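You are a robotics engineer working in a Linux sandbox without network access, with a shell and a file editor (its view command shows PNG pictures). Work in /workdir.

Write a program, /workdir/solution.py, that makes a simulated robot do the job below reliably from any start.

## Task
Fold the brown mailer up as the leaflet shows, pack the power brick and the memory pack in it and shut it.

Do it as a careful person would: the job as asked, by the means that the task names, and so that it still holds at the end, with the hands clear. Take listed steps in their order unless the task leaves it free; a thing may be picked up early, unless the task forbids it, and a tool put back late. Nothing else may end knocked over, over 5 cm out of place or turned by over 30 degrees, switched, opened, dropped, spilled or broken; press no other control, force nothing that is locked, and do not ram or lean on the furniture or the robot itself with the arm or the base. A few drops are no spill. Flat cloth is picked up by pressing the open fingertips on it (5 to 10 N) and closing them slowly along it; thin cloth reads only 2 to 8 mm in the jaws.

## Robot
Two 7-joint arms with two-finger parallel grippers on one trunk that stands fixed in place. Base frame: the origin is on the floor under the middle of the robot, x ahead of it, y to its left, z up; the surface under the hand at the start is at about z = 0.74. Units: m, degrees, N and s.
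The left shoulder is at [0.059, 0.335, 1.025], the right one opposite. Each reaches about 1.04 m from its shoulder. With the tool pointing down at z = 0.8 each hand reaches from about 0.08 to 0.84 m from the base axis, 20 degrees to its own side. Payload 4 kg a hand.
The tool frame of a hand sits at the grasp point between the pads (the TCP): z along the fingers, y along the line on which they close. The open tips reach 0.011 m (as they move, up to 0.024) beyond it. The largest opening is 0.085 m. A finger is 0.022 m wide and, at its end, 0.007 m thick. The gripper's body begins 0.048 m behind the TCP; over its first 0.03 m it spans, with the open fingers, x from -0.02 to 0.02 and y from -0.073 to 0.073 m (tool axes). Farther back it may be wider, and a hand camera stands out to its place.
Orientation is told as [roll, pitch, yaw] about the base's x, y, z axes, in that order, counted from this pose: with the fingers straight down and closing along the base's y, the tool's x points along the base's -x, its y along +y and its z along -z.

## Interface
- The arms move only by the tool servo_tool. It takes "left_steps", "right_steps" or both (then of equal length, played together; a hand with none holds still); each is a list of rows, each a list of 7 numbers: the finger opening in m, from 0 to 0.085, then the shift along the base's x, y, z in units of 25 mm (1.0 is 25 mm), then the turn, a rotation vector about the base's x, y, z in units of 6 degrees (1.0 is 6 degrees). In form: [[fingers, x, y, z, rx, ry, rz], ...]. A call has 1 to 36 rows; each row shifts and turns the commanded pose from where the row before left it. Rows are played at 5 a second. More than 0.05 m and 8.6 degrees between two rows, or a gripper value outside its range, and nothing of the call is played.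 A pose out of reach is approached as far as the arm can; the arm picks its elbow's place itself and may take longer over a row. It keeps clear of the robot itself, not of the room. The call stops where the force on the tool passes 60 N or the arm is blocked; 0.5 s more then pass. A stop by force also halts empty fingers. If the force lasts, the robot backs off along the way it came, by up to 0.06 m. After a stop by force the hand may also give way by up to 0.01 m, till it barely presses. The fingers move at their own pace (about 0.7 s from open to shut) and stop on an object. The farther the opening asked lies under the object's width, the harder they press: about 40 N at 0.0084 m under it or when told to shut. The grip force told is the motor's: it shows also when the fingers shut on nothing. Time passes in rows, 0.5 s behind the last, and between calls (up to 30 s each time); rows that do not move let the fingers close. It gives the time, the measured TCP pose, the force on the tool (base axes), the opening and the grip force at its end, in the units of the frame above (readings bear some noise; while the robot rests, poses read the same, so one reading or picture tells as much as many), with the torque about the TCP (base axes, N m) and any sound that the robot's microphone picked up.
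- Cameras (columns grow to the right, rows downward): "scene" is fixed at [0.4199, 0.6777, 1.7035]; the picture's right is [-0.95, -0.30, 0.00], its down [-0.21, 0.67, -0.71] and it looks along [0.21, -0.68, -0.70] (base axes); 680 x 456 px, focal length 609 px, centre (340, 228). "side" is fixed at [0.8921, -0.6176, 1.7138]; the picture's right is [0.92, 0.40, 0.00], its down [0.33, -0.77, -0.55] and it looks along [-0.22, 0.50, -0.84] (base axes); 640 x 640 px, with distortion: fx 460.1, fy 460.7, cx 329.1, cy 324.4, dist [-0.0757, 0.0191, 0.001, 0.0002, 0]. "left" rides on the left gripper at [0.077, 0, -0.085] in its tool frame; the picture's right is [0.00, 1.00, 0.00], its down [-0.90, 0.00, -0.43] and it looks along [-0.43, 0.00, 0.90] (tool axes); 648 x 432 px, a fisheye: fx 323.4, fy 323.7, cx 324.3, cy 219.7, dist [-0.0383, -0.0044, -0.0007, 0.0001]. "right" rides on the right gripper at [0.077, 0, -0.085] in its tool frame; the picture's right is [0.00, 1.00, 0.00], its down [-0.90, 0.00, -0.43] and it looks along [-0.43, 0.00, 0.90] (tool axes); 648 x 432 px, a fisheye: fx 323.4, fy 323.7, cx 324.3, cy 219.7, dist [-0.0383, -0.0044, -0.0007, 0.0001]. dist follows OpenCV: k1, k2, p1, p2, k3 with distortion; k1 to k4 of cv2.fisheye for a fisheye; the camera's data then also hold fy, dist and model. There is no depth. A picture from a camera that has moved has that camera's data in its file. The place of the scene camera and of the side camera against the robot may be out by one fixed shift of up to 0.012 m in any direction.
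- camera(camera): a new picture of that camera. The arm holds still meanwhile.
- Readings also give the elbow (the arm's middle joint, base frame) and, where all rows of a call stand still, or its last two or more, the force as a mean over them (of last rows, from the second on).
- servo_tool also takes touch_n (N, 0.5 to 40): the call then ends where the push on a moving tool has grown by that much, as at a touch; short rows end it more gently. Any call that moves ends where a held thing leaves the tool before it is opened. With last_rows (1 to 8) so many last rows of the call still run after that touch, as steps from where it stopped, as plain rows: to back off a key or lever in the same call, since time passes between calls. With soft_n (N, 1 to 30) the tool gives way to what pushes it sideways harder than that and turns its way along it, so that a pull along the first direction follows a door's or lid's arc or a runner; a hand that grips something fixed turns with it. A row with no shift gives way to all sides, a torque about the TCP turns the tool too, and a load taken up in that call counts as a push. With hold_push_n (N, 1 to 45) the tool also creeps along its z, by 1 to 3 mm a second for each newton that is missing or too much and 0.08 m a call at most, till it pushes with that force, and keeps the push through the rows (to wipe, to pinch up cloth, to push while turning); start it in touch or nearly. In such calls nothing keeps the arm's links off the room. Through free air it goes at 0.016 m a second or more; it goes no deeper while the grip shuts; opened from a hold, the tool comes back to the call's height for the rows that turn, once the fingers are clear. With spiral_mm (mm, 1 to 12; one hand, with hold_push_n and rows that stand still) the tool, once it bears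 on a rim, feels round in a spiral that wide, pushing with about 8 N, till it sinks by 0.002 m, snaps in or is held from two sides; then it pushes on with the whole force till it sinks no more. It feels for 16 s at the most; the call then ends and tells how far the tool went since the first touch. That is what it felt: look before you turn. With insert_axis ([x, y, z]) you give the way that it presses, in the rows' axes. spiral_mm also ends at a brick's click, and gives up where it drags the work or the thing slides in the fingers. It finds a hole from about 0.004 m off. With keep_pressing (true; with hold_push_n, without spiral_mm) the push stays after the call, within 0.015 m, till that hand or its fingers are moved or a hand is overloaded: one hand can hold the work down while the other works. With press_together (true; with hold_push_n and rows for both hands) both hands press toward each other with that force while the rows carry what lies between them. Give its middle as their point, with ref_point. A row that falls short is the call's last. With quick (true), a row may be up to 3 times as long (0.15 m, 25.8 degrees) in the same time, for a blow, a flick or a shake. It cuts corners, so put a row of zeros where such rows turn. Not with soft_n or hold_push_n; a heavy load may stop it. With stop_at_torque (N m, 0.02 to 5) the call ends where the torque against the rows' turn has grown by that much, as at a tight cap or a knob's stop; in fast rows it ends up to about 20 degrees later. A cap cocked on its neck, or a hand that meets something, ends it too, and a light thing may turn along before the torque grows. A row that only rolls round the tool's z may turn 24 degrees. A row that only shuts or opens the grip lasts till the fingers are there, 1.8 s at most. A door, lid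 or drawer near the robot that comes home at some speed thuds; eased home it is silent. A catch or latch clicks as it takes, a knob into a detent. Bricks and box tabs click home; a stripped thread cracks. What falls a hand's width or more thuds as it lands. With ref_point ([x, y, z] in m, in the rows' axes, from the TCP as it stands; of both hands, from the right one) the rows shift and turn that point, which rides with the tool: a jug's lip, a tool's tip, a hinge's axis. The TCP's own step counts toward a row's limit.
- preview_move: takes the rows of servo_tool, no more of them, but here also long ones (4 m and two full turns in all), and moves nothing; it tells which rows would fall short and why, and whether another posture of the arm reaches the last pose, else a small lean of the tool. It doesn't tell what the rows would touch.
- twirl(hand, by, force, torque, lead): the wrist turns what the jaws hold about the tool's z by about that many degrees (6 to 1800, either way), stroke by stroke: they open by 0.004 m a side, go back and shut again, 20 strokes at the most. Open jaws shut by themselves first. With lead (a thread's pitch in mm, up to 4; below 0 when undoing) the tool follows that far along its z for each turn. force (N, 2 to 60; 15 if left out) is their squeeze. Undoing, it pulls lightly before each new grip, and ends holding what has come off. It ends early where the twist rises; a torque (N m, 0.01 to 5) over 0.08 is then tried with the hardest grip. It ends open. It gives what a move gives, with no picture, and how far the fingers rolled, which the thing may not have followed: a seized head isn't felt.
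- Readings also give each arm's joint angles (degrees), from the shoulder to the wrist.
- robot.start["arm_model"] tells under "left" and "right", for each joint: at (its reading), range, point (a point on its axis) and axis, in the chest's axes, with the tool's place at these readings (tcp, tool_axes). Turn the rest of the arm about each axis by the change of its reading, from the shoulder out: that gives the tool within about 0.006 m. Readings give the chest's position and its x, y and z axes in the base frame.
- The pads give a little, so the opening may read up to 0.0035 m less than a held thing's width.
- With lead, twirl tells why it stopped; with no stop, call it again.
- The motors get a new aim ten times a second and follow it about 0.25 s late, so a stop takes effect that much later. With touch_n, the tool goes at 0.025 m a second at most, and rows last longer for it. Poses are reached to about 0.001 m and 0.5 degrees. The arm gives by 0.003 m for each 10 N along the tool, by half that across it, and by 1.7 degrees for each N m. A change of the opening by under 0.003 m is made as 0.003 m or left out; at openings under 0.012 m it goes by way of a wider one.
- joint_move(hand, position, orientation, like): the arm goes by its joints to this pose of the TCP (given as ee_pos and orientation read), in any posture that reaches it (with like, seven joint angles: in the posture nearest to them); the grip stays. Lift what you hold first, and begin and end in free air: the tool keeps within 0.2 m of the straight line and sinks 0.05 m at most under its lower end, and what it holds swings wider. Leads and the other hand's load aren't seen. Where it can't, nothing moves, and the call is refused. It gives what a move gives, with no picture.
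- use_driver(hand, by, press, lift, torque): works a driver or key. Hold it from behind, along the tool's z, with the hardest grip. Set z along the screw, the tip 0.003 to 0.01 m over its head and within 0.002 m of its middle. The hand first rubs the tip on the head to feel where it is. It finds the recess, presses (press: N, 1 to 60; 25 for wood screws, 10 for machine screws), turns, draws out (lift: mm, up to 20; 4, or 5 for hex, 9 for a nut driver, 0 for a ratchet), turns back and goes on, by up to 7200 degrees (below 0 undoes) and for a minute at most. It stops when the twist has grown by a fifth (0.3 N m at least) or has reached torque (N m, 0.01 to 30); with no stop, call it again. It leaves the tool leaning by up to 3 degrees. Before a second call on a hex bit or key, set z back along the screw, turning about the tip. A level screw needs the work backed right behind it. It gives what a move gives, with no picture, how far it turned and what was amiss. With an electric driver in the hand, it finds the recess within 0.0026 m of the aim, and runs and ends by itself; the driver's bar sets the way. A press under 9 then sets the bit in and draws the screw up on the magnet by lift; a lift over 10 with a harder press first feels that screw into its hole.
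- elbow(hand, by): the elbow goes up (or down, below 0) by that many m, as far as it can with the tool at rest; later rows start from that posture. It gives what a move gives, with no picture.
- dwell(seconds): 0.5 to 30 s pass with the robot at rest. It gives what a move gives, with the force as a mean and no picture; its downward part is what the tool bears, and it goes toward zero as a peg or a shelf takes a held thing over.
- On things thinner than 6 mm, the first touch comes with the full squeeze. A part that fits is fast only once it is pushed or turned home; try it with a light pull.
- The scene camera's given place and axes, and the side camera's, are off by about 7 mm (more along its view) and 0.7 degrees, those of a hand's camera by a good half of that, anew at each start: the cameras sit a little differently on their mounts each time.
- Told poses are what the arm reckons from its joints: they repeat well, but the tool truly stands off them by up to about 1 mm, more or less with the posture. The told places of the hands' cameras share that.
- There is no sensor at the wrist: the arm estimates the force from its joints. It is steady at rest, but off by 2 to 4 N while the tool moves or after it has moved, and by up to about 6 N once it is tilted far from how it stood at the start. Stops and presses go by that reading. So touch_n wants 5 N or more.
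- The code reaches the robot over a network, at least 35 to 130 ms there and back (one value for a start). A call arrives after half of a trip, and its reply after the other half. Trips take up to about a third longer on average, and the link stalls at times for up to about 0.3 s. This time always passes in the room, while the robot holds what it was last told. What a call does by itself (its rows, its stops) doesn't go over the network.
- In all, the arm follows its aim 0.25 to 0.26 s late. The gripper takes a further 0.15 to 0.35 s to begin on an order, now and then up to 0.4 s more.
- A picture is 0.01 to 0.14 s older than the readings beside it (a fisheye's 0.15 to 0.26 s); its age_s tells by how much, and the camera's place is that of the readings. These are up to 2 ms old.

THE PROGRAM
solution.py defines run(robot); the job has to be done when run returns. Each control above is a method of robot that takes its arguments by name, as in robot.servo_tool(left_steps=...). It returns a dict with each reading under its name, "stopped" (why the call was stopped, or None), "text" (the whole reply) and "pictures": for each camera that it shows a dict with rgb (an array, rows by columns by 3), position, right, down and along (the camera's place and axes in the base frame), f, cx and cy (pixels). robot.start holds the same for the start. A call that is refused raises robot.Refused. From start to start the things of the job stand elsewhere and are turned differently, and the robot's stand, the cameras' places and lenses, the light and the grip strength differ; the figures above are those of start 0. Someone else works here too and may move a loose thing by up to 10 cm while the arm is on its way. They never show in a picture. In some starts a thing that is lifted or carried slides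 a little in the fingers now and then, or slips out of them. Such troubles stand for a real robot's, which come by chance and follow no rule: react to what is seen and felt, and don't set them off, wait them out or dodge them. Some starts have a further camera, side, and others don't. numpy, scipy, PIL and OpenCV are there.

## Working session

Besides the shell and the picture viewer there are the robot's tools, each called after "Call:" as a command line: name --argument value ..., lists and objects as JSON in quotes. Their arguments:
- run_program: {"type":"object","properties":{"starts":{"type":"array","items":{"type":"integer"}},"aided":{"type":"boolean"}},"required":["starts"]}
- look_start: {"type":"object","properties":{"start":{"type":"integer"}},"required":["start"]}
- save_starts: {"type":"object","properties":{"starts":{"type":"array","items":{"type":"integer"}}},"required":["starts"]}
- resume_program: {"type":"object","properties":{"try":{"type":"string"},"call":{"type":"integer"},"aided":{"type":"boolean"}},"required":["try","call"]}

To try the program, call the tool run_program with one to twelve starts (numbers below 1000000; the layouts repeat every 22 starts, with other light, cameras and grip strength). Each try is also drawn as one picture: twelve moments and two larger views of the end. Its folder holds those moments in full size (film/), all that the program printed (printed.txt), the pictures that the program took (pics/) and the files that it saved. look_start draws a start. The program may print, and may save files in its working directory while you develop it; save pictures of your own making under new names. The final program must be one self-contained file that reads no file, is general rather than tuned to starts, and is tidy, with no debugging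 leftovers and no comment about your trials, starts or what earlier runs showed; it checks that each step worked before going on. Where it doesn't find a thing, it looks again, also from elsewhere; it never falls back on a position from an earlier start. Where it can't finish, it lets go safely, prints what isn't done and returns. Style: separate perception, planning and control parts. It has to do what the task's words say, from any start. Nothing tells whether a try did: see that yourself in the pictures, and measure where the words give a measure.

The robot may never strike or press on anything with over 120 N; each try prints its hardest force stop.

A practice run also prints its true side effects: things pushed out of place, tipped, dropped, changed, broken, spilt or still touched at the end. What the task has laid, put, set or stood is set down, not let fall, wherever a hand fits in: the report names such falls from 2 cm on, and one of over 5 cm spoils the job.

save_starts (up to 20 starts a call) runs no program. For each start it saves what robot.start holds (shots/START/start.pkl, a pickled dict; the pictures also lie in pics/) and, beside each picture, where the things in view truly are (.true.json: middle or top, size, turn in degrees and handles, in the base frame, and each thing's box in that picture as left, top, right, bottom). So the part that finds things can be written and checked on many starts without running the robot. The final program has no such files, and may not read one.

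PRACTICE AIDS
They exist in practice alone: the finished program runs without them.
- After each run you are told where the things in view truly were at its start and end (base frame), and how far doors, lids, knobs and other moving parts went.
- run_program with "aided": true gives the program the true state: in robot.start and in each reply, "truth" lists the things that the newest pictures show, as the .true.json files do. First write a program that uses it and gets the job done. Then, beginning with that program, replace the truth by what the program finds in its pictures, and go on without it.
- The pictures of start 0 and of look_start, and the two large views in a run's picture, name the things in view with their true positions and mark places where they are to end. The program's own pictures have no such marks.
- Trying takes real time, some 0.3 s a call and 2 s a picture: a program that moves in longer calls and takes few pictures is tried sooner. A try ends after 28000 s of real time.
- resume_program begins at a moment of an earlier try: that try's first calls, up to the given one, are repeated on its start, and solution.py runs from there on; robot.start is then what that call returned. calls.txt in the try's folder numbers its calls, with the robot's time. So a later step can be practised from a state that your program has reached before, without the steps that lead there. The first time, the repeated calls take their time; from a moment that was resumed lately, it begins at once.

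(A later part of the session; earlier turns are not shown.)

```bash
cd /workdir && cat parts/5_job.py
```

```text
# ======================================================================================
# The job
# ======================================================================================

TRIES = 3
PICKS = 16
WALLS = ("back", "front")


class Job:
    """The leaflet's steps in order; each is planned from a fresh look and checked afterward."""

    def __init__(self, robot):
        self.refused = robot.Refused
        self.arms, self.eyes = Arms(robot), Eyes()
        self.table, self.mailer, self.items, self.last_views = None, None, {}, []

    def stages(self):
        return [("finding the blank and the two things", self.survey),
                ("sliding the blank to the table's edge", self.slide_blank),
                ("raising the front wall", self.raise_front),
                ("raising the back wall", self.raise_back),
                ("folding the ears in", self.fold_ears),
                ("rolling the side walls over the ears", self.roll_side_walls),
                ("packing the two things", self.pack),
                ("folding the lid's wings", self.fold_wings),
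                ("shutting the lid", self.shut)]

    # ---- looking

    def watch_poses(self, nearer=0):
        x, y = middle_of(self.mailer) if self.mailer else (540, 20)
        return {hand: watch_pose(hand, (x - nearer, y)) for hand in HANDS}

    def rest(self, nearer=0):
        for hand, pose in self.watch_poses(nearer).items():
            self.arms.play(travel(hand, *way_out(hand, self.arms.aims[hand], self.mailer), pose,
                                  settle=2))

    def views(self, hands=HANDS):
        return [self.eyes.view(hand, self.arms.picture(hand)) for hand in hands]

    def views_from(self, hand, poses):
        """Pictures from each of the poses in turn."""
        for pose in poses:
            self.arms.play(travel(hand, pose, settle=2))
            yield from self.views([hand])

    def search(self, hand):
        views = list(self.views_from(hand, search_poses(hand)))
        self.rest()
        return views

    def survey(self):
        self.arms.play(Move({hand: [pose] for hand, pose in self.watch_poses().items()},
                            settle=2, travel=True))
        for hand in HANDS:
            self.arms.take_posture(hand, USUAL_POSTURE)
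        views = self.views()
        for hand in HANDS:
            views += self.views_from(hand, search_poses(hand))
        self.mailer = self.eyes.find_blank(views)
        if self.mailer is None:
            raise Trouble("the blank is not to be seen")
        for hand in HANDS:
            self.rest()
            views += self.views_from(hand, calibration_poses(hand, middle_of(self.mailer)))
        self.rest()
        self.mailer = self.eyes.calibrate(views, self.mailer)
        self.table = self.eyes.find_table(views, self.mailer)
        self.arms.wall = self.table.right
        self.last_views = views
        for item in ITEMS:
            self.find(item)

    def look(self, expected=None, nearer=0):
        """Find the mailer anew; `expected` holds the angles of panels that were worked on."""
        self.rest(nearer)
        self.last_views = self.views()
        seen = self.eyes.find_mailer(self.last_views, self.mailer, expected or {})
        if seen is None:
            views = self.last_views + [view for hand in HANDS for view in self.search(hand)]
            seen = self.eyes.find_mailer(views, self.mailer, expected or {})
        if seen is None:
            raise Trouble("the mailer is not to be seen")
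        self.mailer = seen

    def find(self, item):
        """Find an item in the last pictures, else in new ones from elsewhere."""
        views = list(self.last_views)
        seen = self.eyes.find_item(views, item, self.mailer)
        for hand in sorted(HANDS, key=lambda hand: item.frame is None or hand != hand_for(item)):
            if seen is None:
                views += self.search(hand)
                seen = self.eyes.find_item(views, item, self.mailer)
        if seen is None:
            raise Trouble(f"the {item.name} is not to be seen")
        self.items[item.name] = seen
        return seen

    # ---- acting

    def route_of(self, hand, steps):
        return route(steps, hand, self.arms.aims[hand], self.arms.heading(hand))

    def postures_for(self, steps):
        """For each hand, the posture to take first (or None) and the margin that it leaves."""
        return {hand: choose_posture(self.arms.models[hand], hand, self.arms.posture(hand),
                                     self.route_of(hand, steps), self.table) for hand in HANDS}

    def others(self, item):
        return [other for other in self.items.values() if other.name != item.name]

    def feasible(self, steps, item):
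        """Whether the arm can follow the steps, and the hand touches nothing but the item."""
        poses = self.route_of(hand_for(item), steps)
        return (room_for_hand(poses, self.mailer, self.others(item)) > 0
                and min(margin for _, margin in self.postures_for(steps).values()) > 15)

    def carry_out(self, plan, subject, look_again):
        """Play `plan(subject)`; at a Look the rest is planned anew from what is seen."""
        steps = plan(subject)
        try:
            for hand, (posture, _) in self.postures_for(steps).items():
                if posture is not None:
                    self.arms.take_posture(hand, posture)
            for index in range(len(steps)):
                if isinstance(steps[index], Look):
                    subject = look_again(steps[index], subject, self.views([steps[index].hand]))
                    steps = plan(subject)
                else:
                    self.arms.play(steps[index])
        except (Trouble, self.refused) as trouble:
            print(f"Trying again: {trouble}")
            self.arms.withdraw()

    def check_mailer(self, _, mailer, views):
        if not self.eyes.unmoved(views, mailer):
            raise Trouble("the mailer has moved")
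        return mailer

    def check_item(self, look, item, views):
        if look.held:
            slid = self.eyes.slide_in_hand(views[0], item, self.arms.measured(look.hand))
            if abs(slid) > 25:
                raise Trouble(f"the {item.name} is held too far from its middle")
            return item._replace(slid=slid)
        seen = self.eyes.find_item(views, item, self.mailer)
        if (seen is None or not seen.frame.near(item.frame, 30, 25)
                or hand_for(seen) != hand_for(item)):
            raise Trouble(f"the {item.name} has moved")
        return seen

    def work_on_mailer(self, plan, expected=None, goal=None):
        self.carry_out(plan, self.mailer, self.check_mailer)
        self.mailer = self.mailer.at(goal or self.mailer.frame)
        self.look(expected)

    def work_on_item(self, item, plans):
        """Carry out the first of the plans that is feasible; tell if there was one."""
        plan = next((plan for plan in plans if self.feasible(plan(item), item)), None)
        if plan:
            self.carry_out(plan, item, self.check_item)
            self.look()
            self.find(item)
        return plan is not None

    def bring(self, goal, distance=25, turn=10):
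        for _ in range(TRIES):
            if self.mailer.frame.near(goal, distance, turn):
                return
            self.work_on_mailer(partial(plan_carry, goal=goal), goal=goal)
        if not self.mailer.frame.near(goal, 2 * distance, 2 * turn):
            raise Trouble("the mailer could not be brought into place")

    def fold(self, plan, place, expected, least):
        """Repeat a fold until each panel in `least` stands at that angle or more."""
        for tries in range(TRIES + 1):
            if all(self.mailer.angle(panel) >= angle for panel, angle in least.items()):
                return
            if tries < TRIES:
                place()
                self.work_on_mailer(plan, expected)
        raise Trouble(f"the {' and the '.join(least)} did not stay folded")

    # ---- the stages

    def lay_aside(self, item, ground):
        others = [other.corners() for other in self.others(item)]
        place = parking_place(item, FreeRoom(ground + others), self.table)
        plans = [partial(plan_parking, place=place, heading=heading, lean=lean, flip=flip)
                 for lean in (0, 18, -18, 32, -32) for heading in (0, 180) for flip in (0, 180)]
        plans += [partial(plan_drawing_near, lean=lean) for lean in (30, 42, 54)]
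        if not self.work_on_item(item, plans):
            raise Trouble(f"the {item.name} is out of reach")

    def slide_blank(self):
        goal, strokes = overhang_frame(self.table), []
        for _ in range(2 * PICKS):
            arrived = overhangs(self.mailer.frame, self.table)
            if arrived or not strokes or not self.mailer.frame.near(strokes[0][1][0], 12, 4):
                strokes = [] if arrived else plan_slide(self.mailer.frame, goal, self.table)
            passed = [frame for _, frames in strokes for frame in frames]
            ground = folding_ground(passed, self.table)
            room = FreeRoom(ground)
            in_the_way = [item for item in self.items.values() if room.around(item) < 20]
            if in_the_way:
                self.lay_aside(in_the_way[0], ground)
            elif arrived:
                return
            else:
                nooks, frames = strokes.pop(0)
                self.work_on_mailer(partial(plan_stroke, nooks=nooks, frames=frames[1:]),
                                    goal=frames[-1])
                for name, item in self.items.items():
                    seen = self.eyes.find_item(self.last_views, item, self.mailer)
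                    self.items[name] = seen or item
        raise Trouble("the blank did not get to the table's edge")

    def raise_front(self):
        def place():
            if self.mailer.angle("front") <= HALF_RAISED:
                self.slide_blank()

        self.fold(plan_front_wall, place, {"front": 79}, {"front": 68})

    def raise_back(self):
        self.fold(plan_back_wall, partial(self.bring, sideways_frame(self.table), 20, 6),
                  {"back": 72}, {"back": 58})

    def bring_to_work(self):
        self.bring(work_frame(self.table))

    def bring_to_packing(self):
        """A lid that is part way down leaves no room to take hold of the front wall."""
        if self.mailer.angle("lid") < 25:
            self.bring(packing_frame(self.table), 30)

    def fold_ears(self):
        for hand in HANDS[::-1]:
            ears = [f"{hand} {wall} ear" for wall in WALLS]
            self.fold(partial(plan_ears, hand=hand), self.bring_to_work,
                      dict.fromkeys(ears, 86), dict.fromkeys(ears, EAR_SQUARE))

    def roll_side_walls(self):
        for hand in HANDS[::-1]:
            self.fold(partial(plan_outer_wall, hand=hand), self.bring_to_work,
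                      {f"{hand} outer": 45, "front": 78}, {f"{hand} outer": 30})
        for hand in HANDS[::-1]:
            self.roll_side_wall(hand)

    def roll_side_wall(self, hand):
        """A wall is home if it stands and both tabs have clicked, or if it keeps looking so."""
        wall = {f"{hand} outer": 90, f"{hand} top": 92, f"{hand} inner": 87}
        clicks, looks_home = self.arms.clicks, 0
        for _ in range(2 * TRIES):
            self.bring_to_work()
            self.work_on_mailer(partial(plan_inner_wall, hand=hand),
                                {**wall, "front": 90, "back": 90})
            off = max(abs(self.mailer.angle(panel) - angle) for panel, angle in wall.items())
            stands = self.mailer.angle(f"{hand} outer") > 80
            looks_home = looks_home + 1 if stands and off < 28 else 0
            if stands and self.arms.clicks >= clicks + 2 or looks_home == TRIES:
                self.mailer = self.mailer.folded(wall)
                return
        raise Trouble(f"the {hand} side wall did not stay folded")

    def make_room(self, item):
        """Move the box away from an item that lies too close to it, and lay the item aside."""
        frame, gap = self.mailer.frame, self.mailer.frame.y - item.frame.y
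        if abs(gap) < 230:
            self.bring(Frame(frame.x, frame.y + np.sign(gap) * min(200, 280 - abs(gap)), frame.yaw))
        self.lay_aside(self.find(item), packing_ground(self.table))

    def put_in(self, item, x):
        """An item that is lost on the way is taken up again; one that lies askew is laid anew."""
        seen_inside = 0
        for _ in range(PICKS):
            self.bring_to_packing()
            item = self.find(item)
            inside = in_box(item, self.mailer)
            seen_inside += inside
            if stowed(item, self.mailer) or seen_inside > TRIES:
                return item
            plans = [partial(plan_packing, mailer=self.mailer, x=x, heading=heading, lean=lean)
                     for lean in (18, 28) for heading in (0, 180)]
            if not self.work_on_item(item, plans) and not inside:
                self.make_room(item)
        raise Trouble(f"the {item.name} did not get into the box")

    def pack(self):
        self.bring(packing_frame(self.table), 18)
        memory = self.put_in(MEMORY, 16)
        for _ in range(TRIES):
            if self.mailer.frame.local(memory.corners())[:, 0].min() < 16:
                self.work_on_mailer(partial(plan_nudge, memory, x=49))
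                memory = self.find(memory)
        self.put_in(BRICK, -16)

    def fold_wings(self):
        for hand in HANDS[::-1]:
            self.fold(partial(plan_wing, hand=hand), self.bring_to_packing,
                      {f"{hand} wing": 91}, {f"{hand} wing": 84})

    def shut(self):
        """The lid is checked from the front, where a flap that was left outside would show."""
        self.fold(plan_flap, self.bring_to_packing, {"flap": 62}, {"flap": 45})
        for _ in range(TRIES + 1):
            self.bring_to_packing()
            self.carry_out(plan_lid, self.mailer, self.check_mailer)
            self.look({"lid": 90, "flap": 90}, nearer=90)
            if self.mailer.angle("lid") >= 86 and tucked_in(self.mailer):
                return
        raise Trouble("the lid did not stay shut")


def run(robot):
    """Do the stages in order; whatever stops one, the hands let go and move clear."""
    job = Job(robot)
    stages = job.stages()
    for index, (_, stage) in enumerate(stages):
        try:
            stage()
        except Exception as trouble:
            print(f"Stopped: {trouble}. Not done: {', '.join(name for name, _ in stages[index:])}.")
            with suppress(Trouble, robot.Refused):
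                job.arms.withdraw()
                job.rest()
            return
    print("The mailer is folded, packed and shut.")
```

```bash
cd /workdir && sed -n 1,380p parts/2_planning.py
```

```text
# ======================================================================================
# Planning: steps and postures
# ======================================================================================

class Move(NamedTuple):
    """Lead one hand, or both in step, through poses."""

    paths: dict
    stride: float = 40.0
    settle: int = 0
    turn: float = 5.5
    travel: bool = False
    about: float = None


class Press(NamedTuple):
    """Set the shut fingers on the card and leave them pressing."""

    hand: str
    pose: Pose


class Release(NamedTuple):
    """End a Press and lift the hand."""

    hand: str
    height: float


class Gripped(NamedTuple):
    """Check that the jaws stand about this wide."""

    hand: str
    least: float
    most: float


class Squeeze(NamedTuple):
    """See to it that jaws which are told to shut get down to this opening."""

    hand: str
    most: float


class Unwedged(NamedTuple):
    """Check that nothing pries the open jaws farther apart."""

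    hand: str


class Landed(NamedTuple):
    """Check that the card has stopped the hand above its aim."""

    hand: str


class Wait(NamedTuple):
    seconds: float


class Look(NamedTuple):
    """Check with this hand's camera that what is worked on, or held, is where the plan has it."""

    hand: str
    held: bool = False


def move(hand, *poses, **pace):
    return Move({hand: list(poses)}, **pace)


def travel(hand, *poses, settle=1, about=None):
    """A move through free air; the wrist unwinds to within half a turn of the heading `about`."""
    return Move({hand: list(poses)}, settle=settle, travel=True, about=about)


def tilt_and_heading(attitude):
    back = -attitude[:, 2]
    lean, toward = np.degrees(np.arccos(np.clip(back[2], -1, 1))), bearing(back)
    tilt = np.array([-sin(toward) * lean, cos(toward) * lean, 0])
    return np.r_[tilt[:2], bearing((rotation(tilt).T @ attitude)[:, 0])]


def attitude_from(tilt_x, tilt_y, heading):
    return rotation([tilt_x, tilt_y, 0]) @ rotation(UP * (heading + 180)) @ TOOL_DOWN


def rows_of(step, poses, headings):
    """The pose of each moving hand in every row of a Move; `headings` count whole turns too."""
    rows = {hand: [] for hand in step.paths}
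    poses, headings = dict(poses), dict(headings)
    for goals in zip(*step.paths.values()):
        legs, count = {}, 1
        for hand, goal in zip(step.paths, goals):
            start, end = tilt_and_heading(poses[hand].attitude), tilt_and_heading(goal.attitude)
            about = 40 * SIDE[hand] if step.about is None else step.about
            start[2] = wrap(start[2], headings[hand])
            end[2] = wrap(end[2], about if step.travel else start[2])
            legs[hand] = (poses[hand].point, start, goal, end)
            count = max(count, np.linalg.norm(goal.point - poses[hand].point) / step.stride,
                        np.linalg.norm(end - start) / step.turn)
            poses[hand], headings[hand] = goal, end[2]
        for hand, (point, start, goal, end) in legs.items():
            for part in np.linspace(0, 1, int(np.ceil(count - 1e-6)) + 1)[1:]:
                rows[hand].append(Pose(point + (goal.point - point) * part,
                                       attitude_from(*start + (end - start) * part), goal.opening))
    return rows, headings


def route(steps, hand, pose, heading):
    """All poses that one hand passes in a plan."""
    passed = [pose]
    for step in steps:
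        if isinstance(step, Move) and hand in step.paths:
            alone = step._replace(paths={hand: step.paths[hand]}, stride=40.0, turn=7.5)
            rows, headings = rows_of(alone, {hand: passed[-1]}, {hand: heading})
            passed += rows[hand]
            heading = headings[hand]
        elif isinstance(step, Release) and step.hand == hand:
            passed.append(passed[-1].raised(step.height))
    return passed


USUAL_POSTURE = [-18, 17, -24, 97, 7, 68, -8]
STAND_POST = np.array([-60.0, 0.0])
GOOD_MARGIN = 40.0


def room_to_wall(points, wall):
    """The gap between the arm round these points and the wall at the table's right end."""
    return points[..., 1] - wall - 62


def posture_margins(arm, hand, postures, poses, table):
    """How much room, in mm or its like, the arm keeps if it runs the poses from each posture."""
    margin = np.full(len(postures), np.inf)
    for pose in poses:
        postures, miss, joints = arm.follow(postures, pose)
        elbow, wrist = joints[:, 3], joints[:, 5]
        links = np.concatenate([np.linspace(joints[:, 1], elbow, 5), np.linspace(elbow, wrist, 5)])
        margin = np.minimum.reduce([
            margin,
            100 - 40 * miss,
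            4 * np.minimum(postures - arm.limits[:, 0], arm.limits[:, 1] - postures).min(1),
            45 + 1.5 * np.abs(postures[:, 5]),
            room_to_wall(links, table.right).min(0),
            700 - elbow[:, 1],
            15 - 0.25 * SIDE[hand] * elbow[:, 1],
            elbow[:, 2] - TABLE_TOP - 200,
            np.linalg.norm(links[:, :, :2] - STAND_POST, axis=2).min(0) - 90,
        ])
    return margin


def rows_clear_of_wall(arm, posture, poses, wall):
    """How many of the poses the arm can run before its elbow has to be drawn in."""
    postures = np.array([posture], float)
    least = min(25, room_to_wall(arm.forward(postures)[2][0, 3], wall) - 1)
    for count, pose in enumerate(poses):
        postures, _, joints = arm.follow(postures, pose)
        if room_to_wall(joints[0, 3], wall) < least:
            return count
    return len(poses)


def choose_posture(arm, hand, present, poses, table):
    """The posture to start from (None: the present one will do) and the margin it keeps."""
    postures = np.vstack([[present], arm.swivels(USUAL_POSTURE, poses[0])])
    margins = posture_margins(arm, hand, postures, poses, table)
    if margins[0] >= min(GOOD_MARGIN, margins.max() - 10):
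        return None, margins[0]
    best = np.argmax(np.minimum(margins, 2 * GOOD_MARGIN)
                     - 0.1 * np.abs(postures - present).max(1))
    return postures[best], margins[best]


# ======================================================================================
# Planning: views
# ======================================================================================

def camera_at(x, y, height, heading, lean, toward):
    attitude = BASE.attitude(heading, lean, toward)
    return Pose(BASE.point([x, y, height]) - attitude @ CAMERA_PLACE, attitude)


def middle_of(mailer):
    corners = np.vstack(list(mailer.outlines().values()))
    return (corners.min(0) + corners.max(0))[:2] / 2


def watch_pose(hand, middle, lean=22):
    """Where a hand waits between steps: out of the way, with its camera on the mailer."""
    x, y = np.clip(middle, (470, -10), (590, 80))
    return camera_at(x - 20, y - 230 * SIDE[hand], 400, 0, lean, 180)


def way_out(hand, pose, mailer):
    """Poses that take a low hand clear of the standing lid, on its way to where it waits."""
    if mailer is None or pose.point[2] > TABLE_TOP + 320:
        return []
    x, y, z = mailer.frame.local(pose.point)
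    if mailer.angle("back") > 20 and abs(wrap(mailer.frame.yaw + 90)) < 45:
        x = SIDE[hand] * max(SIDE[hand] * x, 230)
    return [pose._replace(point=mailer.frame.point((x, y, max(z, 190))))]


def search_poses(hand):
    """Views of the far and outer parts of the table."""
    return [camera_at(640, -300 * SIDE[hand], 420, 0, 38, 180)]


def calibration_poses(hand, middle):
    """Views of the flat blank from round about, which show how the camera sits on the hand."""
    (x, y), side = np.clip(middle, (450, -100), (620, 150)), SIDE[hand]
    return [camera_at(x, y - 70 * side, 380, 90 * side, 15, -90 * side),
            camera_at(x - 130, y - 70 * side, 340, 170 * side, 0, 0),
            camera_at(x - 20, y - 170 * side, 320, -80 * side, 0, 0)]


# ======================================================================================
# Planning: sliding the flat blank between two fingertips
# ======================================================================================

BLANK_MIDDLE = np.array([0.0, 60.0, 0.0])
SIDE_NOOK, LID_NOOK = np.array([158.2, 63.0]), np.array([87.0, 249.0])
NOOK_PAIRS = [((SIDE_NOOK, (side, 1)), (SIDE_NOOK, (-side, -1))) for side in (1, -1)] + [
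    ((LID_NOOK, (side, 1)), (SIDE_NOOK, (-side, -1))) for side in (1, -1)]


def overhang_frame(table):
    """The front wall stands out over the table's edge, so that a finger gets under it."""
    return Frame(table.front + 89, 40, -90)


def overhangs(frame, table):
    goal = overhang_frame(table)
    return abs(frame.x - goal.x) < 11 and frame.near(goal, 28, 5)


def sideways_frame(table):
    """The lid points to the left, where the left hand gets under it."""
    return Frame(table.front + 180, 0, 0)


def packing_frame(table):
    """Both hands reach the box and its standing lid."""
    return Frame(min(max(550, table.front + 100), table.back - 220), 35, -90)


def work_frame(table):
    """The right arm has room to get under the side wall."""
    frame = packing_frame(table)
    return Frame(frame.x, max(frame.y, table.right + 660), frame.yaw)


def nook_pose(hand, frame, nook, heading=0, play=0, z=0):
    """Shut fingers in an inward corner of the blank's outline; far out, they lean over it."""
    corner, signs = nook
    place, inward = (*(corner + play) * signs, z), -np.array([*signs, 0])
    reach = np.linalg.norm((frame.point(place) - SHOULDER[hand])[:2])
    attitude = frame.attitude(heading, np.interp(reach, (630, 760), (0, 26)), bearing(inward))
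    to_corner = np.sign(frame.vector(inward) @ attitude) * (11, 7, 0)
    return frame.tip(place, attitude).shifted(-attitude @ to_corner)


def slide_frame(start, goal, detour, shift_part, turn_part):
    """Part of the way, with the blank's middle bowed away from the robot by up to `detour`."""
    first, last = start.point(BLANK_MIDDLE), goal.point(BLANK_MIDDLE)
    turned = Frame(0, 0, start.toward(goal, turn_part).yaw)
    x, y, _ = first + (last - first) * shift_part - turned.vector(BLANK_MIDDLE)
    return Frame(x + detour * sin(180 * shift_part), y, turned.yaw)


def nooks_usable(frame, nooks, table):
    poses = [nook_pose(hand, frame, nooks[hand]) for hand in HANDS]
    left, right = (pose.point for pose in poses)
    reach = [np.linalg.norm(wrist_from_shoulder(*pair)) for pair in zip(HANDS, poses)]
    return (left[1] - right[1] > 100 and 290 < min(reach) and max(reach) < 695
            and min(left[0], right[0]) > table.front + 4 and right[1] > table.right + 130)


def plan_slide(start, goal, table):
    for detour in (0, 35, 70, 110):
        strokes = fewest_strokes(start, goal, detour, table)
        if strokes:
            return strokes
    raise Trouble("the blank is out of reach")


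def fewest_strokes(start, goal, detour, table, cells=12):
    """The strokes from `start` to `goal`, each as (nooks, frames on the way); None if none do.

    The search runs on a grid of how much of the shift and of the turn is done.
    """
    choices = [dict(zip(HANDS, pair[::order])) for pair in NOOK_PAIRS for order in (1, -1)]
    outline = np.vstack([panel.outline for panel in PANELS.values()])
    outline = np.c_[outline, np.zeros(len(outline))]
    deepest = max(table.back - 20, start.point(outline)[:, 0].max() + 3)
    parts = np.linspace(0, 1, cells + 1)
    frames = [[slide_frame(start, goal, detour, a, b) for b in parts] for a in parts]
    clear = np.array([[frame.point(outline)[:, 0].max() < deepest for frame in row]
                      for row in frames])
    usable = [clear & [[nooks_usable(frame, nooks, table) for frame in row] for row in frames]
              for nooks in choices]
    best = {(0, 0): (0.0, [])}
    nodes = list(np.ndindex(cells + 1, cells + 1))
    for node in nodes:
        for index, nooks in enumerate(choices):
            if node not in best or not usable[index][node]:
                continue
            precise = all(corner is SIDE_NOOK for corner, _ in nooks.values())
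            for end in nodes:
                cost = best[node][0] + (1.0 if precise else 1.2) + 0.05 * (2 - sum(end) / cells)
                if end[0] < node[0] or end[1] < node[1] or cost >= best.get(end, (np.inf,))[0]:
                    continue
                line = np.linspace(node, end, cells + 1)
                if usable[index][tuple(np.rint(line).astype(int).T)].all():
                    best[end] = (cost, best[node][1] + [(nooks, line / cells)])
    if (cells, cells) not in best:
        return None
    return [(nooks, [slide_frame(start, goal, detour, *part) for part in line])
            for nooks, line in best[cells, cells][1]]


def plan_stroke(mailer, nooks, frames):
    halfway = frames[len(frames) // 2]
    headings = {}
    for hand, nook in nooks.items():
        easy = bearing(wrist_from_shoulder(hand, nook_pose(hand, halfway, nook)))
        headings[hand] = 90 * round((easy - 30 * SIDE[hand] - halfway.yaw) / 90)

    def both(*places):
        return {hand: [nook_pose(hand, frame, nook, headings[hand], play, z)
                       for frame, play, z in places] for hand, nook in nooks.items()}

    first, last, low = mailer.frame, frames[-1], -1.2
    return [Move(both((first, 8, 130), (first, 8, 8)), settle=1, travel=True),
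            Move(both((first, 8, low), (first, 1.2, low)), stride=5),
            Move(both(*[(frame, 1.2, low) for frame in frames]), stride=12, turn=3, settle=1),
            Move(both((last, 6, low), (last, 6, 40), (last, 6, 130)), stride=25)]


# ======================================================================================
# Planning: folds
# ======================================================================================

def hold_down(mailer, hand, x, y, attitude, z=None, above=130):
    """Steps that pin the mailer to the table; by default on a panel that lies flat."""
    if z is None:
        z = 3 + 11 * abs(attitude[2, 0]) + 7 * abs(attitude[2, 1])
    pose = mailer.frame.tip((x, y, z), attitude)
    return [travel(hand, pose.raised(above), pose.raised(12)), Press(hand, pose)]


def against(frame, attitude, point, normal, depth=0):
    """Shut fingers touching a face from outside, with their end or with its last `depth` mm."""
    corners = [(x, y, -z) for x in (-11, 11) for y in (-7, 7) for z in (0, depth)]
    standoff = -(np.array(corners) @ attitude.T @ frame.vector(normal)).min()
    return frame.tip(point + normal * standoff, attitude)


def scheduled(table, angle):
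    """The row of a table for an angle between those in its first column."""
    columns = np.array(table, float).T
    return [np.interp(angle, columns[0], column) for column in columns[1:]]


HALF_RAISED = 35


def plan_front_wall(mailer):
    """The right finger lifts the overhanging wall and folds it well past upright."""
    frame, x = mailer.frame, 28

    def lifting(angle):
        lean = np.interp(angle, (30, 90), (35, 45))
        if angle < 90 - lean:
            point = on_panel("front", {"front": angle}, x, -129.4, -1.4)
```

```bash
cd /workdir && sed -n 380,733p parts/2_planning.py
```

```text
            point = on_panel("front", {"front": angle}, x, -129.4, -1.4)
            point = point + 22 * np.array([0, sin(lean), -cos(lean)])
        else:
            radius = np.interp(angle, (50, 100), (46, 50))
            point = on_panel("front", {"front": angle}, x, -61.4 - radius, -1.4)
        return frame.tip(point, frame.attitude(270, lean), edge=-11)

    start = 40 if mailer.angle("front") > HALF_RAISED else -6
    outside = lifting(start).shifted(frame.vector([0, -22, 0]))
    return [*hold_down(mailer, "left", -28, 32, frame.attitude(180, 15)), Look("right"),
            travel("right", outside.raised(150), outside.raised(50), outside),
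            move("right", *map(lifting, np.linspace(start, 140, 22)), stride=10), Wait(5),
            move("right", *map(lifting, np.linspace(140, 62, 9)), stride=15),
            move("right", lifting(62).backed(40).raised(70)), Release("left", 130)]


def wall_grip(mailer, hand, radius=42, opening=0.0, lift=0.0, tilt=0.0, pivot=245):
    """Jaws astride the front wall; `tilt` tips the mailer up about a line `pivot` to its side.

    Once the side walls stand, the fingertips stay above what may lie in the box.
    """
    frame, angle = mailer.frame, mailer.angle("front")
    if all(mailer.angle(f"{side} outer") > 80 for side in HANDS):
        radius = max(radius, 56)
    tipping = rotation(frame.vector([0, -tilt, 0]))
    edge = frame.point([-pivot * np.sign(tilt), 0, 0])
    point = frame.point(on_panel("front", mailer.angles, 0, -61.4 - radius))
    attitude = frame.attitude(outward(hand), 90 - angle, 270)
    return Pose(edge + tipping @ (point - edge) + lift * UP, tipping @ attitude, opening)


def take_wall(mailer, hand):
    return [travel(hand, wall_grip(mailer, hand, 200, 45), wall_grip(mailer, hand, 125, 45)),
            move(hand, wall_grip(mailer, hand, opening=45), stride=20),
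            move(hand, wall_grip(mailer, hand), settle=4), Gripped(hand, 1, 7)]


def leave_wall(mailer, hand):
    return [move(hand, wall_grip(mailer, hand), stride=10, turn=3),
            move(hand, wall_grip(mailer, hand, opening=45), settle=3),
            move(hand, wall_grip(mailer, hand, 125, 45))]


def plan_carry(mailer, goal):
    """Slide and turn the mailer by its front wall."""
    way = [mailer.at(mailer.frame.toward(goal, part)) for part in np.linspace(0, 1, 7)]
    return [*take_wall(mailer, "right"),
            move("right", *[wall_grip(on_way, "right", lift=1.5) for on_way in way],
                 stride=20, turn=5, settle=1),
            *leave_wall(way[-1], "right"), move("right", wall_grip(way[-1], "right", 200, 45))]


SCOOP_LEAN = 55
SCOOP_HEIGHT = 1.5 + 22 * sin(SCOOP_LEAN)


def plan_back_wall(mailer):
    """The right hand tips the lid up, the left finger gets under the flap and swings it over."""
    frame = mailer.frame
    attitude = frame.attitude(270, SCOOP_LEAN, 90)

    def scoop(y, z):
        return frame.tip((40, y, z), attitude, edge=11)

    def swinging(angle):
        x, y, depth = scheduled([(5, 40, 289, 26), (50, -40, 275, 36)], angle)
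        return against(frame, attitude, *outer_face("flap", {"back": angle}, x, y), depth)

    tipped = wall_grip(mailer, "right", lift=2, tilt=15)
    return [*take_wall(mailer, "right"), move("right", tipped, turn=5),
            travel("left", scoop(345, 170), scoop(345, 60)),
            move("left", scoop(340, SCOOP_HEIGHT), scoop(289, SCOOP_HEIGHT), stride=20),
            *leave_wall(mailer, "right"),
            *hold_down(mailer, "right", -142, -20, frame.attitude(180, 48), above=90),
            move("left", *map(swinging, np.linspace(8, 146, 20)), stride=30), Wait(5),
            move("left", *map(swinging, np.linspace(146, 62, 11)), stride=35),
            move("left", swinging(62).backed(70)), Release("right", 130)]


# For each angle of the fold: the hand's heading, its lean, and which way it leans.
EAR_ATTITUDES = {
    "back": [(0, 180, 54, 4), (45, 180, 54, 0), (90, 180, 50, -5), (120, 180, 30, -35),
             (150, 180, 30, -60)],
    "front": [(0, 90, 36, -14), (45, 80, 38, -5), (90, 65, 38, 0), (120, 55, 25, 0),
              (150, 70, 8, 0)],
}
EAR_SQUARE = 72


def plan_ears(mailer, hand, overfold=150):
    """One finger sweeps the ears on its side inward, far enough for them to rest square."""
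    frame, side, other = mailer.frame, SIDE[hand], OTHER[hand]
    steps = [*hold_down(mailer, other, -55 * side, -5, frame.attitude(outward(other), 18)),
             Look(hand)]
    for wall, end in (("back", 1), ("front", -1)):
        ear = f"{hand} {wall} ear"
        if mailer.angle(ear) >= EAR_SQUARE:
            continue

        def sweeping(angle, gap=0):
            y = end * (61.4 + np.interp(angle, (0, 90), (15, 18)))
            point, normal = outer_face(ear, {**mailer.angles, ear: angle}, 145 * side, y)
            heading, lean, toward = scheduled(EAR_ATTITUDES[wall], angle)
            attitude = frame.attitude(outward(hand, heading), lean, outward(hand, toward))
            return against(frame, attitude, point + gap * normal, normal)

        behind = sweeping(0, 20)
        steps += [travel(hand, behind.shifted(frame.vector([50 * side, 0, 75])),
                         behind.shifted(frame.vector([30 * side, 0, 20])), behind),
                  move(hand, *map(sweeping, np.linspace(0, overfold, 17)), stride=12), Wait(4),
                  move(hand, *map(sweeping, np.linspace(overfold, 70, 9)), stride=15),
                  move(hand, sweeping(70).backed(100))]
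    return steps + [Release(other, 130)]


def plan_outer_wall(mailer, hand):
    """The other hand tips this side up, and a finger gets under it and raises it."""
    frame, side, other = mailer.frame, SIDE[hand], OTHER[hand]
    attitude = frame.attitude(outward(other), SCOOP_LEAN, outward(hand))
    pivot = 103 if mailer.angle(f"{other} outer") > 20 else 245

    def scoop(x, z):
        return frame.tip((side * x, 0, z), attitude, edge=11)

    def raising(angle):
        x, depth = scheduled([(7, 224, 26), (50, 215, 36)], angle)
        face = outer_face(f"{hand} inner", {f"{hand} outer": angle}, side * x, 0)
        return against(frame, attitude, *face, depth)

    tipped = wall_grip(mailer, other, lift=2, tilt=side * np.degrees(55 / (245 + pivot)),
                       pivot=pivot)
    return [*take_wall(mailer, other), move(other, tipped, turn=5),
            travel(hand, scoop(285, 120), scoop(275, 60)),
            move(hand, scoop(270, SCOOP_HEIGHT), scoop(224, SCOOP_HEIGHT), stride=20),
            move(other, wall_grip(mailer, other), stride=10, turn=3),
            *leave_wall(mailer.folded({"front": 89}), other),
            *hold_down(mailer, other, 10 * side, -5, frame.attitude(outward(other), 8), above=120),
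            move(hand, *map(raising, np.linspace(10, 92, 13)), stride=25), Wait(4),
            move(hand, *map(raising, np.linspace(92, 36, 7)), stride=30),
            move(hand, raising(36).backed(60)), Release(other, 130)]


def on_ears(mailer, hand, walls=(91, 91), inset=22, depth=11):
    """Two fingertips on the ears of one side, `inset` from front and back wall at these angles."""
    fore = on_panel("front", {"front": walls[0]}, 0, -126.4, inset)[1:]
    rear = on_panel("back", {"back": walls[1]}, 0, 126.4, inset)[1:]
    y, z = (rear + fore) / 2
    attitude = mailer.frame.attitude(outward(hand), bearing(rear - fore), 270)
    opening = min(85, np.linalg.norm(rear - fore) - 14)
    return mailer.frame.tip((101 * SIDE[hand], y - 1, z - depth), attitude, opening)


def plan_brace(mailer, hand):
    """Bear on the ears of one side and so draw front and back wall upright.

    The first pull eases the folds, so that the second can land on the ears' level parts.
    """
    at = partial(on_ears, mailer, hand)

    def pull(start, inset):
        return [travel(hand, at(start, inset, -12), settle=4),
                move(hand, at(start, inset), stride=6, settle=2), Landed(hand),
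                *[move(hand, at(walls, inset), settle=1)
                  for walls in np.linspace(start, (91, 91), 6)[1:]]]

    start = (mailer.angle("front"), mailer.angle("back"))
    return [travel(hand, at(start, 29, -50)), *pull(start, 29), Wait(5),
            move(hand, at(inset=29, depth=-15), stride=8), *pull((80, 80), 22)]


def plan_inner_wall(mailer, hand):
    """Open jaws roll the inner wall over the ears and pinch it home; a press seats its tabs."""
    frame, side, other = mailer.frame, SIDE[hand], OTHER[hand]

    def jaws(x, z, opening, lean=0.0):
        """The inner finger's gripping edge at (x, z)."""
        middle = (side * (x + opening / 2 * cos(lean)), -8, z - opening / 2 * sin(lean))
        return frame.tip(middle, frame.attitude(270, lean, outward(hand)), opening)

    def knuckling(x, z, lean):
        """The back of the inner finger at (x, z)."""
        return jaws(x + 7 * cos(lean), z - 7 * sin(lean), 56, lean)

    def behind_wall(angle, length):
        """While the wall lies flatter than the finger, its far edge bears on the finger."""
        slope = max(angle, 68)
        return (103.3 + length * cos(angle) - 20 * cos(slope) + 1.4 * sin(angle),
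                1.4 + length * sin(angle) - 20 * sin(slope) - 1.4 * cos(angle))

    def raising(angle):
        return knuckling(*behind_wall(angle, 142), 22)

    def tipping(angle):
        radius = np.interp(angle, (0, 90), (52, 50))
        return knuckling(103.3 - radius * sin(angle) + 1.4 * cos(angle),
                         69.4 + radius * cos(angle) + 1.4 * sin(angle),
                         np.interp(angle, (0, 75), (22, 6)))

    def shoving(angle):
        """The outer finger raises a wall that is bent already, the bend between the jaws."""
        x, z = behind_wall(angle, 71)
        return jaws(x - 85 * cos(22), z + 85 * sin(22), 85, 22)

    def lowering(angle):
        radius = np.interp(angle, (12, 24, 36, 48, 56, 62, 68), (40, 41, 43, 46, 50, 55, 59))
        x = 96.4 - radius * cos(angle) - 1.4 * sin(angle)
        z = 68.4 - radius * sin(angle) + 1.4 * cos(angle)
        opening = min(56, np.interp(angle, (0, 60), (114, 105.5)) - x)
        return jaws(x, z, opening, np.interp(angle, (0, 50), (6, 0)))

    def pinching(opening):
        return jaws(104.7 - max(opening, 10), 13, max(opening, 10)).opened(opening)

    def seating(z):
        return frame.tip((97 * side, -8, z), frame.attitude(270))

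    def brace(depth):
        """Front and back wall need play while the top of the side wall passes between them."""
        pose = on_ears(mailer, other, depth=depth)
        return [move(other, pose, stride=5, settle=2)] if leaning else []

    outer = mailer.angle(f"{hand} outer")
    leaning = min(mailer.angle("front"), mailer.angle("back")) < 85
    holding = hold_down(mailer, other, -58 * side, -8, frame.attitude(outward(other), 7))
    if mailer.angle(f"{hand} top") + mailer.angle(f"{hand} inner") < 60:
        start = min(60, outer - 5)
        steps = [*holding, Look(hand),
                 travel(hand, raising(start).shifted(frame.vector([30 * side, 0, 80])),
                        raising(start).shifted(frame.vector([15 * side, 0, 5]))),
                 move(hand, *map(raising, np.linspace(start, 90, 6)),
                      *map(tipping, range(15, 76, 15)), stride=12, settle=1),
                 move(hand, tipping(75).shifted(frame.vector([3 * side, 0, 0])), settle=1),
                 *([Release(other, 100), *plan_brace(mailer, other)] if leaning else []),
                 *brace(-1),
                 move(hand, tipping(90), *map(lowering, (12, 24, 36)), stride=6, settle=1)]
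    else:
        start = outer - 6
        steps = [*(plan_brace(mailer, other) if leaning else [*holding, Look(hand)]), *brace(3),
                 travel(hand, shoving(start).backed(110), shoving(start).backed(60), settle=3),
                 move(hand, *map(shoving, np.linspace(start, 90, 7)), stride=10, settle=1),
                 move(hand, jaws(53, 76, 56, 20), settle=3),
                 move(hand, *map(lowering, (12, 24, 36)), stride=6, settle=1)]
    clear = pinching(0).opened(76)
    return steps + [
        *brace(6), move(hand, *map(lowering, (48, 56, 62)), stride=6),
        move(hand, lowering(68), stride=6, settle=1),
        move(hand, *[pinching(opening) for opening in np.repeat((26, 21, 16, 11, 0), 2)], settle=3),
        Squeeze(hand, 12), move(hand, clear, settle=5), move(hand, clear.backed(140)),
        travel(hand, seating(160), settle=4), travel(hand, seating(76)),
        move(hand, seating(62), seating(56), stride=5, settle=3), move(hand, seating(130)),
        Release(other, 130)]


# For each angle of the fold: the hand's heading, its lean, and which way it leans.
WING_ATTITUDES = [(0, 90, 35, 10), (45, 60, 35, -10), (90, 10, 35, -40), (130, -20, 38, -65),
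                  (165, -20, 42, -80)]


def plan_wing(mailer, hand):
    """One finger sweeps a wing of the standing lid inward, far enough for it to rest square."""
    frame, side, other = mailer.frame, SIDE[hand], OTHER[hand]
    wing = f"{hand} wing"
    overfold = 163 if mailer.angle(wing) < 70 else 167

    def sweeping(angle, gap=0):
        x = side * (92.2 + np.interp(angle, (90, 165), (42, 46)))
        point, normal = outer_face(wing, {**mailer.angles, wing: angle}, x, 181.5)
        heading, lean, toward = scheduled(WING_ATTITUDES, angle)
        attitude = frame.attitude(outward(hand, heading), lean, outward(hand, toward))
        return against(frame, attitude, point + gap * normal, normal, 14)

    start = max(0, min(60, mailer.angle(wing) - 20))
    behind = sweeping(start, 15)
    holding = frame.attitude(outward(other), 20, outward(other, -25))
    return [*hold_down(mailer, other, -55 * side, -63, holding, z=69.4, above=90), Look(hand),
            travel(hand, behind.shifted(frame.vector([80 * side, 0, 50])),
                   behind.shifted(frame.vector([40 * side, 0, 0])), behind),
            move(hand, *map(sweeping, np.linspace(start, overfold, 17)), stride=12), Wait(4),
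            move(hand, *map(sweeping, np.linspace(overfold, 72, 9)), stride=15),
            move(hand, sweeping(72).backed(100)), Release(other, 100)]


def hold_side_wall(mailer):
    attitude = mailer.frame.attitude(180, 24)
    return [*hold_down(mailer, "left", -108, -15, attitude, z=68.5, above=70), Look("right")]


def plan_flap(mailer):
    """A fingertip on the flap's free edge buckles it forward while the lid stays up."""
    frame, lid = mailer.frame, mailer.angle("lid")

    def on_edge(lean_of_lid, angle, z):
        angles = {**mailer.angles, "lid": lid + lean_of_lid, "flap": angle}
        point = on_panel("flap", angles, 15, 310.5, np.interp(angle, (12, 45), (1.4, -1.4)))
        attitude = frame.attitude(270, np.interp(angle, (0, 108), (12, 18)))
        return frame.tip(point + z * UP, attitude, edge=np.interp(angle, (0, 108), (0, -1)))

    start = mailer.angle("flap")
    buckling = [(5, 4, -4), (3, 12, -8), (2, 18, -11), (1, 26, -12), (0, 40, -7), (0, 55, -3),
                (0, 70, -2), (0, 85, -2), (0, 97, -2), (0, 108, -2)]
    if start > 12:
        buckling = [(0, angle, -3) for angle in np.linspace(start, 108, 9)]
    over = on_edge(0, start, 22)
    return [*hold_side_wall(mailer),
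            travel("right", over.shifted(frame.vector([115, -70, 8])), over, on_edge(0, start, 8)),
            move("right", on_edge(0, start, -3), stride=4, settle=1),
            move("right", *[on_edge(*place) for place in buckling], stride=4), Wait(3),
            move("right", *[on_edge(0, angle, 1) for angle in np.linspace(108, 52, 6)], stride=10),
            move("right", on_edge(0, 52, 1).backed(40)), Release("left", 100)]


def tucked_in(mailer):
    """Whether the flap's free edge is down behind the front wall."""
    _, y, z = on_panel("flap", mailer.angles, 0, 310.5)
    return y > -70 and z < 60


def plan_lid(mailer, opening=42, radius=29, tuck=127):
    """The front finger keeps the flap tucked while the rear one brings the lid down.

    The jaws are narrow enough for the front fingertip to stay well clear of the flap's free edge.
    """
    frame = mailer.frame

    def across(lean):
        return np.array([0, cos(lean), sin(lean)])

    def front_finger_at(point, lean):
        return frame.tip(point + across(lean) * opening / 2, frame.attitude(0, lean, 270), opening)

    def on_flap(lid, flap, gap=0):
        lean = np.interp(lid, (10, 68), (8, 25))
        point, normal = outer_face("flap", {"back": 90, "lid": lid, "flap": flap}, 0, 249 + radius)
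        return front_finger_at(point + normal * (gap + max(0, 7 * across(lean) @ normal)), lean)

    def on_lid(y, z, lean):
        return front_finger_at([0, y, z] - opening * across(lean), lean)

    lid, flap = mailer.angle("lid") + mailer.angle("back") - 90, mailer.angle("flap") - 5
    above = on_flap(lid, flap, 25)
    if lid > 80 or tucked_in(mailer):
        tucking = [travel("right", on_lid(-34, 190, 12), on_lid(-34, 115, 12))]
    else:
        tucking = [
            travel("right", above.shifted(frame.vector([115, -50, 25])),
                   above.shifted(frame.vector([0, -25, 15])), above, on_flap(lid, flap, 6)),
            move("right", *[on_flap(lid, angle) for angle in np.linspace(flap, 105, 5)],
                 *[on_flap(angle, np.interp(angle, (20, 55), (tuck - 13, tuck)))
                   for angle in np.linspace(min(lid + 6, 55), 65, 9)],
                 on_flap(69, tuck - 6), stride=6, settle=1), Unwedged("right"),
            move("right", on_lid(-23, 97, 22), on_lid(-31, 93, 16), stride=6)]
    return [*hold_side_wall(mailer), *tucking,
            move("right", on_lid(-34, 82, 12), on_lid(-36, 66, 8), stride=6), Wait(4),
            move("right", on_lid(-36, 90, 8), on_lid(-36, 190, 8), stride=20), Release("left", 100)]
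```

```bash
cd /workdir && cat parts/4_control.py; ls runs/106_start166/pics | grep png | tr '\n' ' '; ls runs/106_start166/film
```

```text
# ======================================================================================
# Control
# ======================================================================================

HOLDING_FORCE = 25.0
MOST_ROWS = 36
NEAREST_WALL = -540.0


class Arms:
    """Plays steps on the robot and keeps track of where each hand is told to be."""

    def __init__(self, robot):
        self.robot, self.reading = robot, robot.start
        chest = np.array(robot.start["chest position"]), np.array(robot.start["chest axes"])
        self.models = {hand: Arm(robot.start["arm_model"][hand], *chest) for hand in HANDS}
        self.aims = {hand: self.measured(hand) for hand in HANDS}
        self.grips, self.trails, self.preloads = {}, {}, {}
        self.wall, self.clicks = NEAREST_WALL, 0

    def measured(self, hand):
        turn = Rotation.from_euler("xyz", self.reading[f"{hand}_orientation"], degrees=True)
        return Pose(1000 * np.array(self.reading[f"{hand}_ee_pos"]), turn.as_matrix() @ TOOL_DOWN,
                    1000 * self.reading[f"{hand}_gripper_width"])

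    def force(self, hand):
        return np.array(self.reading[f"{hand}_contact_force"])

    def posture(self, hand):
        return np.array(self.reading[f"{hand}_joint angles"])

    def heading(self, hand):
        """The hand's heading, with the whole turns that its wrist has made."""
        aim = self.aims[hand]
        wound = bearing(wrist_from_shoulder(hand, aim)) + SIDE[hand] * self.posture(hand)[6]
        return wrap(tilt_and_heading(aim.attitude)[2], wound)

    def anchor(self, hand):
        """Count further moves from where the hand really is."""
        self.aims[hand] = self.measured(hand).opened(self.aims[hand].opening)

    def picture(self, camera):
        return self.robot.camera(camera=camera)["pictures"][camera]

    def play(self, step):
        if isinstance(step, Move):
            self.move(step)
        elif isinstance(step, Press):
            self.press(*step)
        elif isinstance(step, Release):
            self.release(*step)
        elif isinstance(step, Gripped):
            self.grips[step.hand], self.trails[step.hand] = step, [self.aims[step.hand]]
            self.check_grips()
        elif isinstance(step, Squeeze):
            self.squeeze(*step)
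        elif isinstance(step, Unwedged):
            if self.measured(step.hand).opening > self.aims[step.hand].opening + 7:
                raise Trouble(f"card is wedged in the {step.hand} hand")
        elif isinstance(step, Landed):
            if self.measured(step.hand).point[2] < self.aims[step.hand].point[2] + 3:
                raise Trouble(f"the {step.hand} hand did not land on the card")
        else:
            self.reading = self.robot.dwell(seconds=step.seconds)

    def move(self, step, most_calls=24):
        """Play a Move, in as many calls as it takes."""
        rest = step
        for _ in range(most_calls):
            rows, _ = rows_of(rest, self.aims, {hand: self.heading(hand) for hand in HANDS})
            count = len(next(iter(rows.values())))
            done = self.servo_clear_of_wall({hand: (poses + poses[-1:] * step.settle)[:MOST_ROWS]
                                             for hand, poses in rows.items()})
            if done == count + step.settle:
                break
            rest = step._replace(travel=False, paths={hand: poses[min(done, count - 1):]
                                                      for hand, poses in rows.items()})
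        else:
            raise Trouble("the move keeps being cut short")
        for hand in step.paths if step.travel else ():
            self.anchor(hand)

    def servo_clear_of_wall(self, rows):
        """Play rows until the right elbow comes near the wall, then draw that elbow in."""
        poses = rows.get("right", [])
        clear = rows_clear_of_wall(self.models["right"], self.posture("right"), poses, self.wall)
        if clear == len(poses):
            return self.servo(rows)
        done = self.servo({hand: poses[:clear] for hand, poses in rows.items()}) if clear else 0
        before = self.reading["right_elbow"][1]
        self.reading = self.robot.elbow(hand="right", by=0.04)
        if self.reading["right_elbow"][1] < before + 0.003:
            raise Trouble("the right arm has no room beside the wall")
        return done

    def servo(self, rows):
        """Play one call; tell how many rows are done."""
        steps = {}
        for hand, poses in rows.items():
            steps[f"{hand}_steps"] = [
                [float(np.clip(pose.opening, 0, 85)) / 1000,
                 *((pose.point - last.point) / 25).tolist(),
                 *(rotation_between(last.attitude, pose.attitude) / 6).tolist()]
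                for last, pose in zip([self.aims[hand]] + poses, poses)]
            if poses[-1].opening != self.aims[hand].opening:
                self.grips.pop(hand, None)
        self.reading = self.robot.servo_tool(**steps)
        self.aims.update({hand: poses[-1] for hand, poses in rows.items()})
        text, stopped = self.reading["text"], self.reading["stopped"]
        last_row = re.search(r"stopped in row (\d+)", text)
        done = int(last_row.group(1)) - 1 if last_row else len(poses) - bool(stopped)
        self.clicks += str(self.reading.get("heard")).count("click")
        for hand in self.grips:
            self.trails[hand] += rows.get(hand, [])[:done]
        shortfalls = [1000 * float(metres) for metres in re.findall(r"short by ([\d.]+) m", text)]
        for hand in HANDS if stopped else rows if shortfalls else ():
            self.anchor(hand)
        self.check_grips()
        if max(shortfalls, default=0) > 6:
            raise Trouble("a pose is out of reach")
        if stopped and "held thing left" not in stopped:
            raise Trouble(stopped)
        for hand, preload in self.preloads.items() if stopped else ():
            self.move(move(hand, self.aims[hand].shifted(preload), stride=8, settle=1))
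        return done

    def check_grips(self):
        for hand, least, most in list(self.grips.values()):
            if not least <= self.measured(hand).opening <= most:
                del self.grips[hand]
                raise Trouble(f"the {hand} hand does not hold what it should")

    def squeeze(self, hand, most, shakes=8):
        """Card that sticks on the pads slips on when the hand is shaken a little."""
        aim = self.aims[hand]
        for _ in range(shakes):
            if self.measured(hand).opening > most:
                self.move(move(hand, *[aim.raised(4)] * 2, aim, settle=4))

    def press(self, hand, pose):
        idle, aim = self.force(hand), pose.raised(-8)
        self.move(move(hand, aim, stride=6, settle=2))
        for _ in range(2):
            push = self.force(hand) - idle
            aim = aim.shifted(np.r_[push[:2] / 2, (push[2] - HOLDING_FORCE) / 1.6])
            self.move(move(hand, aim, stride=5, settle=2))
            if abs(self.measured(hand).point[2] - pose.point[2]) > 8:
                raise Trouble(f"the {hand} hand did not land on the card")
        self.preloads[hand] = aim.point - self.measured(hand).point

    def release(self, hand, height):
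        self.preloads.pop(hand, None)
        pose = self.measured(hand).opened(self.aims[hand].opening)
        self.move(move(hand, pose.raised(3), pose.raised(20), stride=10))
        self.move(move(hand, pose.raised(height), stride=30))

    def take_posture(self, hand, posture, halvings=2):
        """Swing the elbow with the hand at rest; a swing that is refused is made in two halves."""
        aim = self.aims[hand]
        angles = Rotation.from_matrix(aim.attitude @ TOOL_DOWN).as_euler("xyz", degrees=True)
        try:
            self.reading = self.robot.joint_move(
                hand=hand, position=(aim.point / 1000).tolist(), orientation=angles.tolist(),
                like=np.asarray(posture, float).tolist())
            self.anchor(hand)
        except self.robot.Refused:
            if not halvings:
                raise
            for goal in ((self.posture(hand) + posture) / 2, posture):
                self.take_posture(hand, goal, halvings - 1)

    def withdraw(self):
        """Put back what is gripped and draw both hands back, one that holds down last."""
        for hand in list(self.grips):
            with suppress(Trouble):
                self.move(move(hand, *self.trails[hand][::-1], settle=1))
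        holding, self.grips, self.preloads = list(self.preloads), {}, {}
        for hand in sorted(HANDS, key=holding.__contains__):
            pose = self.measured(hand)
            if pose.point[2] < TABLE_TOP + 290:
                gripping = pose.opening > self.aims[hand].opening + 1.5
                pose = pose.opened(pose.opening + 12 * gripping)
                with suppress(Trouble):
                    self.move(move(hand, pose, settle=3))
                    self.move(move(hand, pose.backed(90), stride=20))
000_left.png 000_right.png 000_scene.png 000_side.png 005_left.png 006_right.png 008_left.png 011_right.png 016_left.png 018_left.png 022_left.png 028_right.png 030_right.png 034_right.png 040_right.png 054_left.png 055_right.png 057_left.png 072_left.png 073_right.png 081_left.png 082_right.png 090_right.png 104_left.png 105_right.png 119_left.png 120_right.png 150_left.png 151_right.png 164_left.png 165_right.png 172_right.png 189_left.png 190_right.png 196_left.png 213_left.png 214_right.png 240_left.png 241_right.png 268_left.png 269_right.png 276_right.png 321_left.png 322_right.png 369_left.png 370_right.png 415_left.png 416_right.png 459_left.png 460_right.png 503_left.png 504_right.png 516_left.png 517_right.png 560_left.png 561_right.png 00_0s.png
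01_47s.png
02_99s.png
03_129s.png
04_192s.png
05_278s.png
06_403s.png
07_555s.png
08_779s.png
09_910s.png
10_1067s.png
11_1206s.png
```

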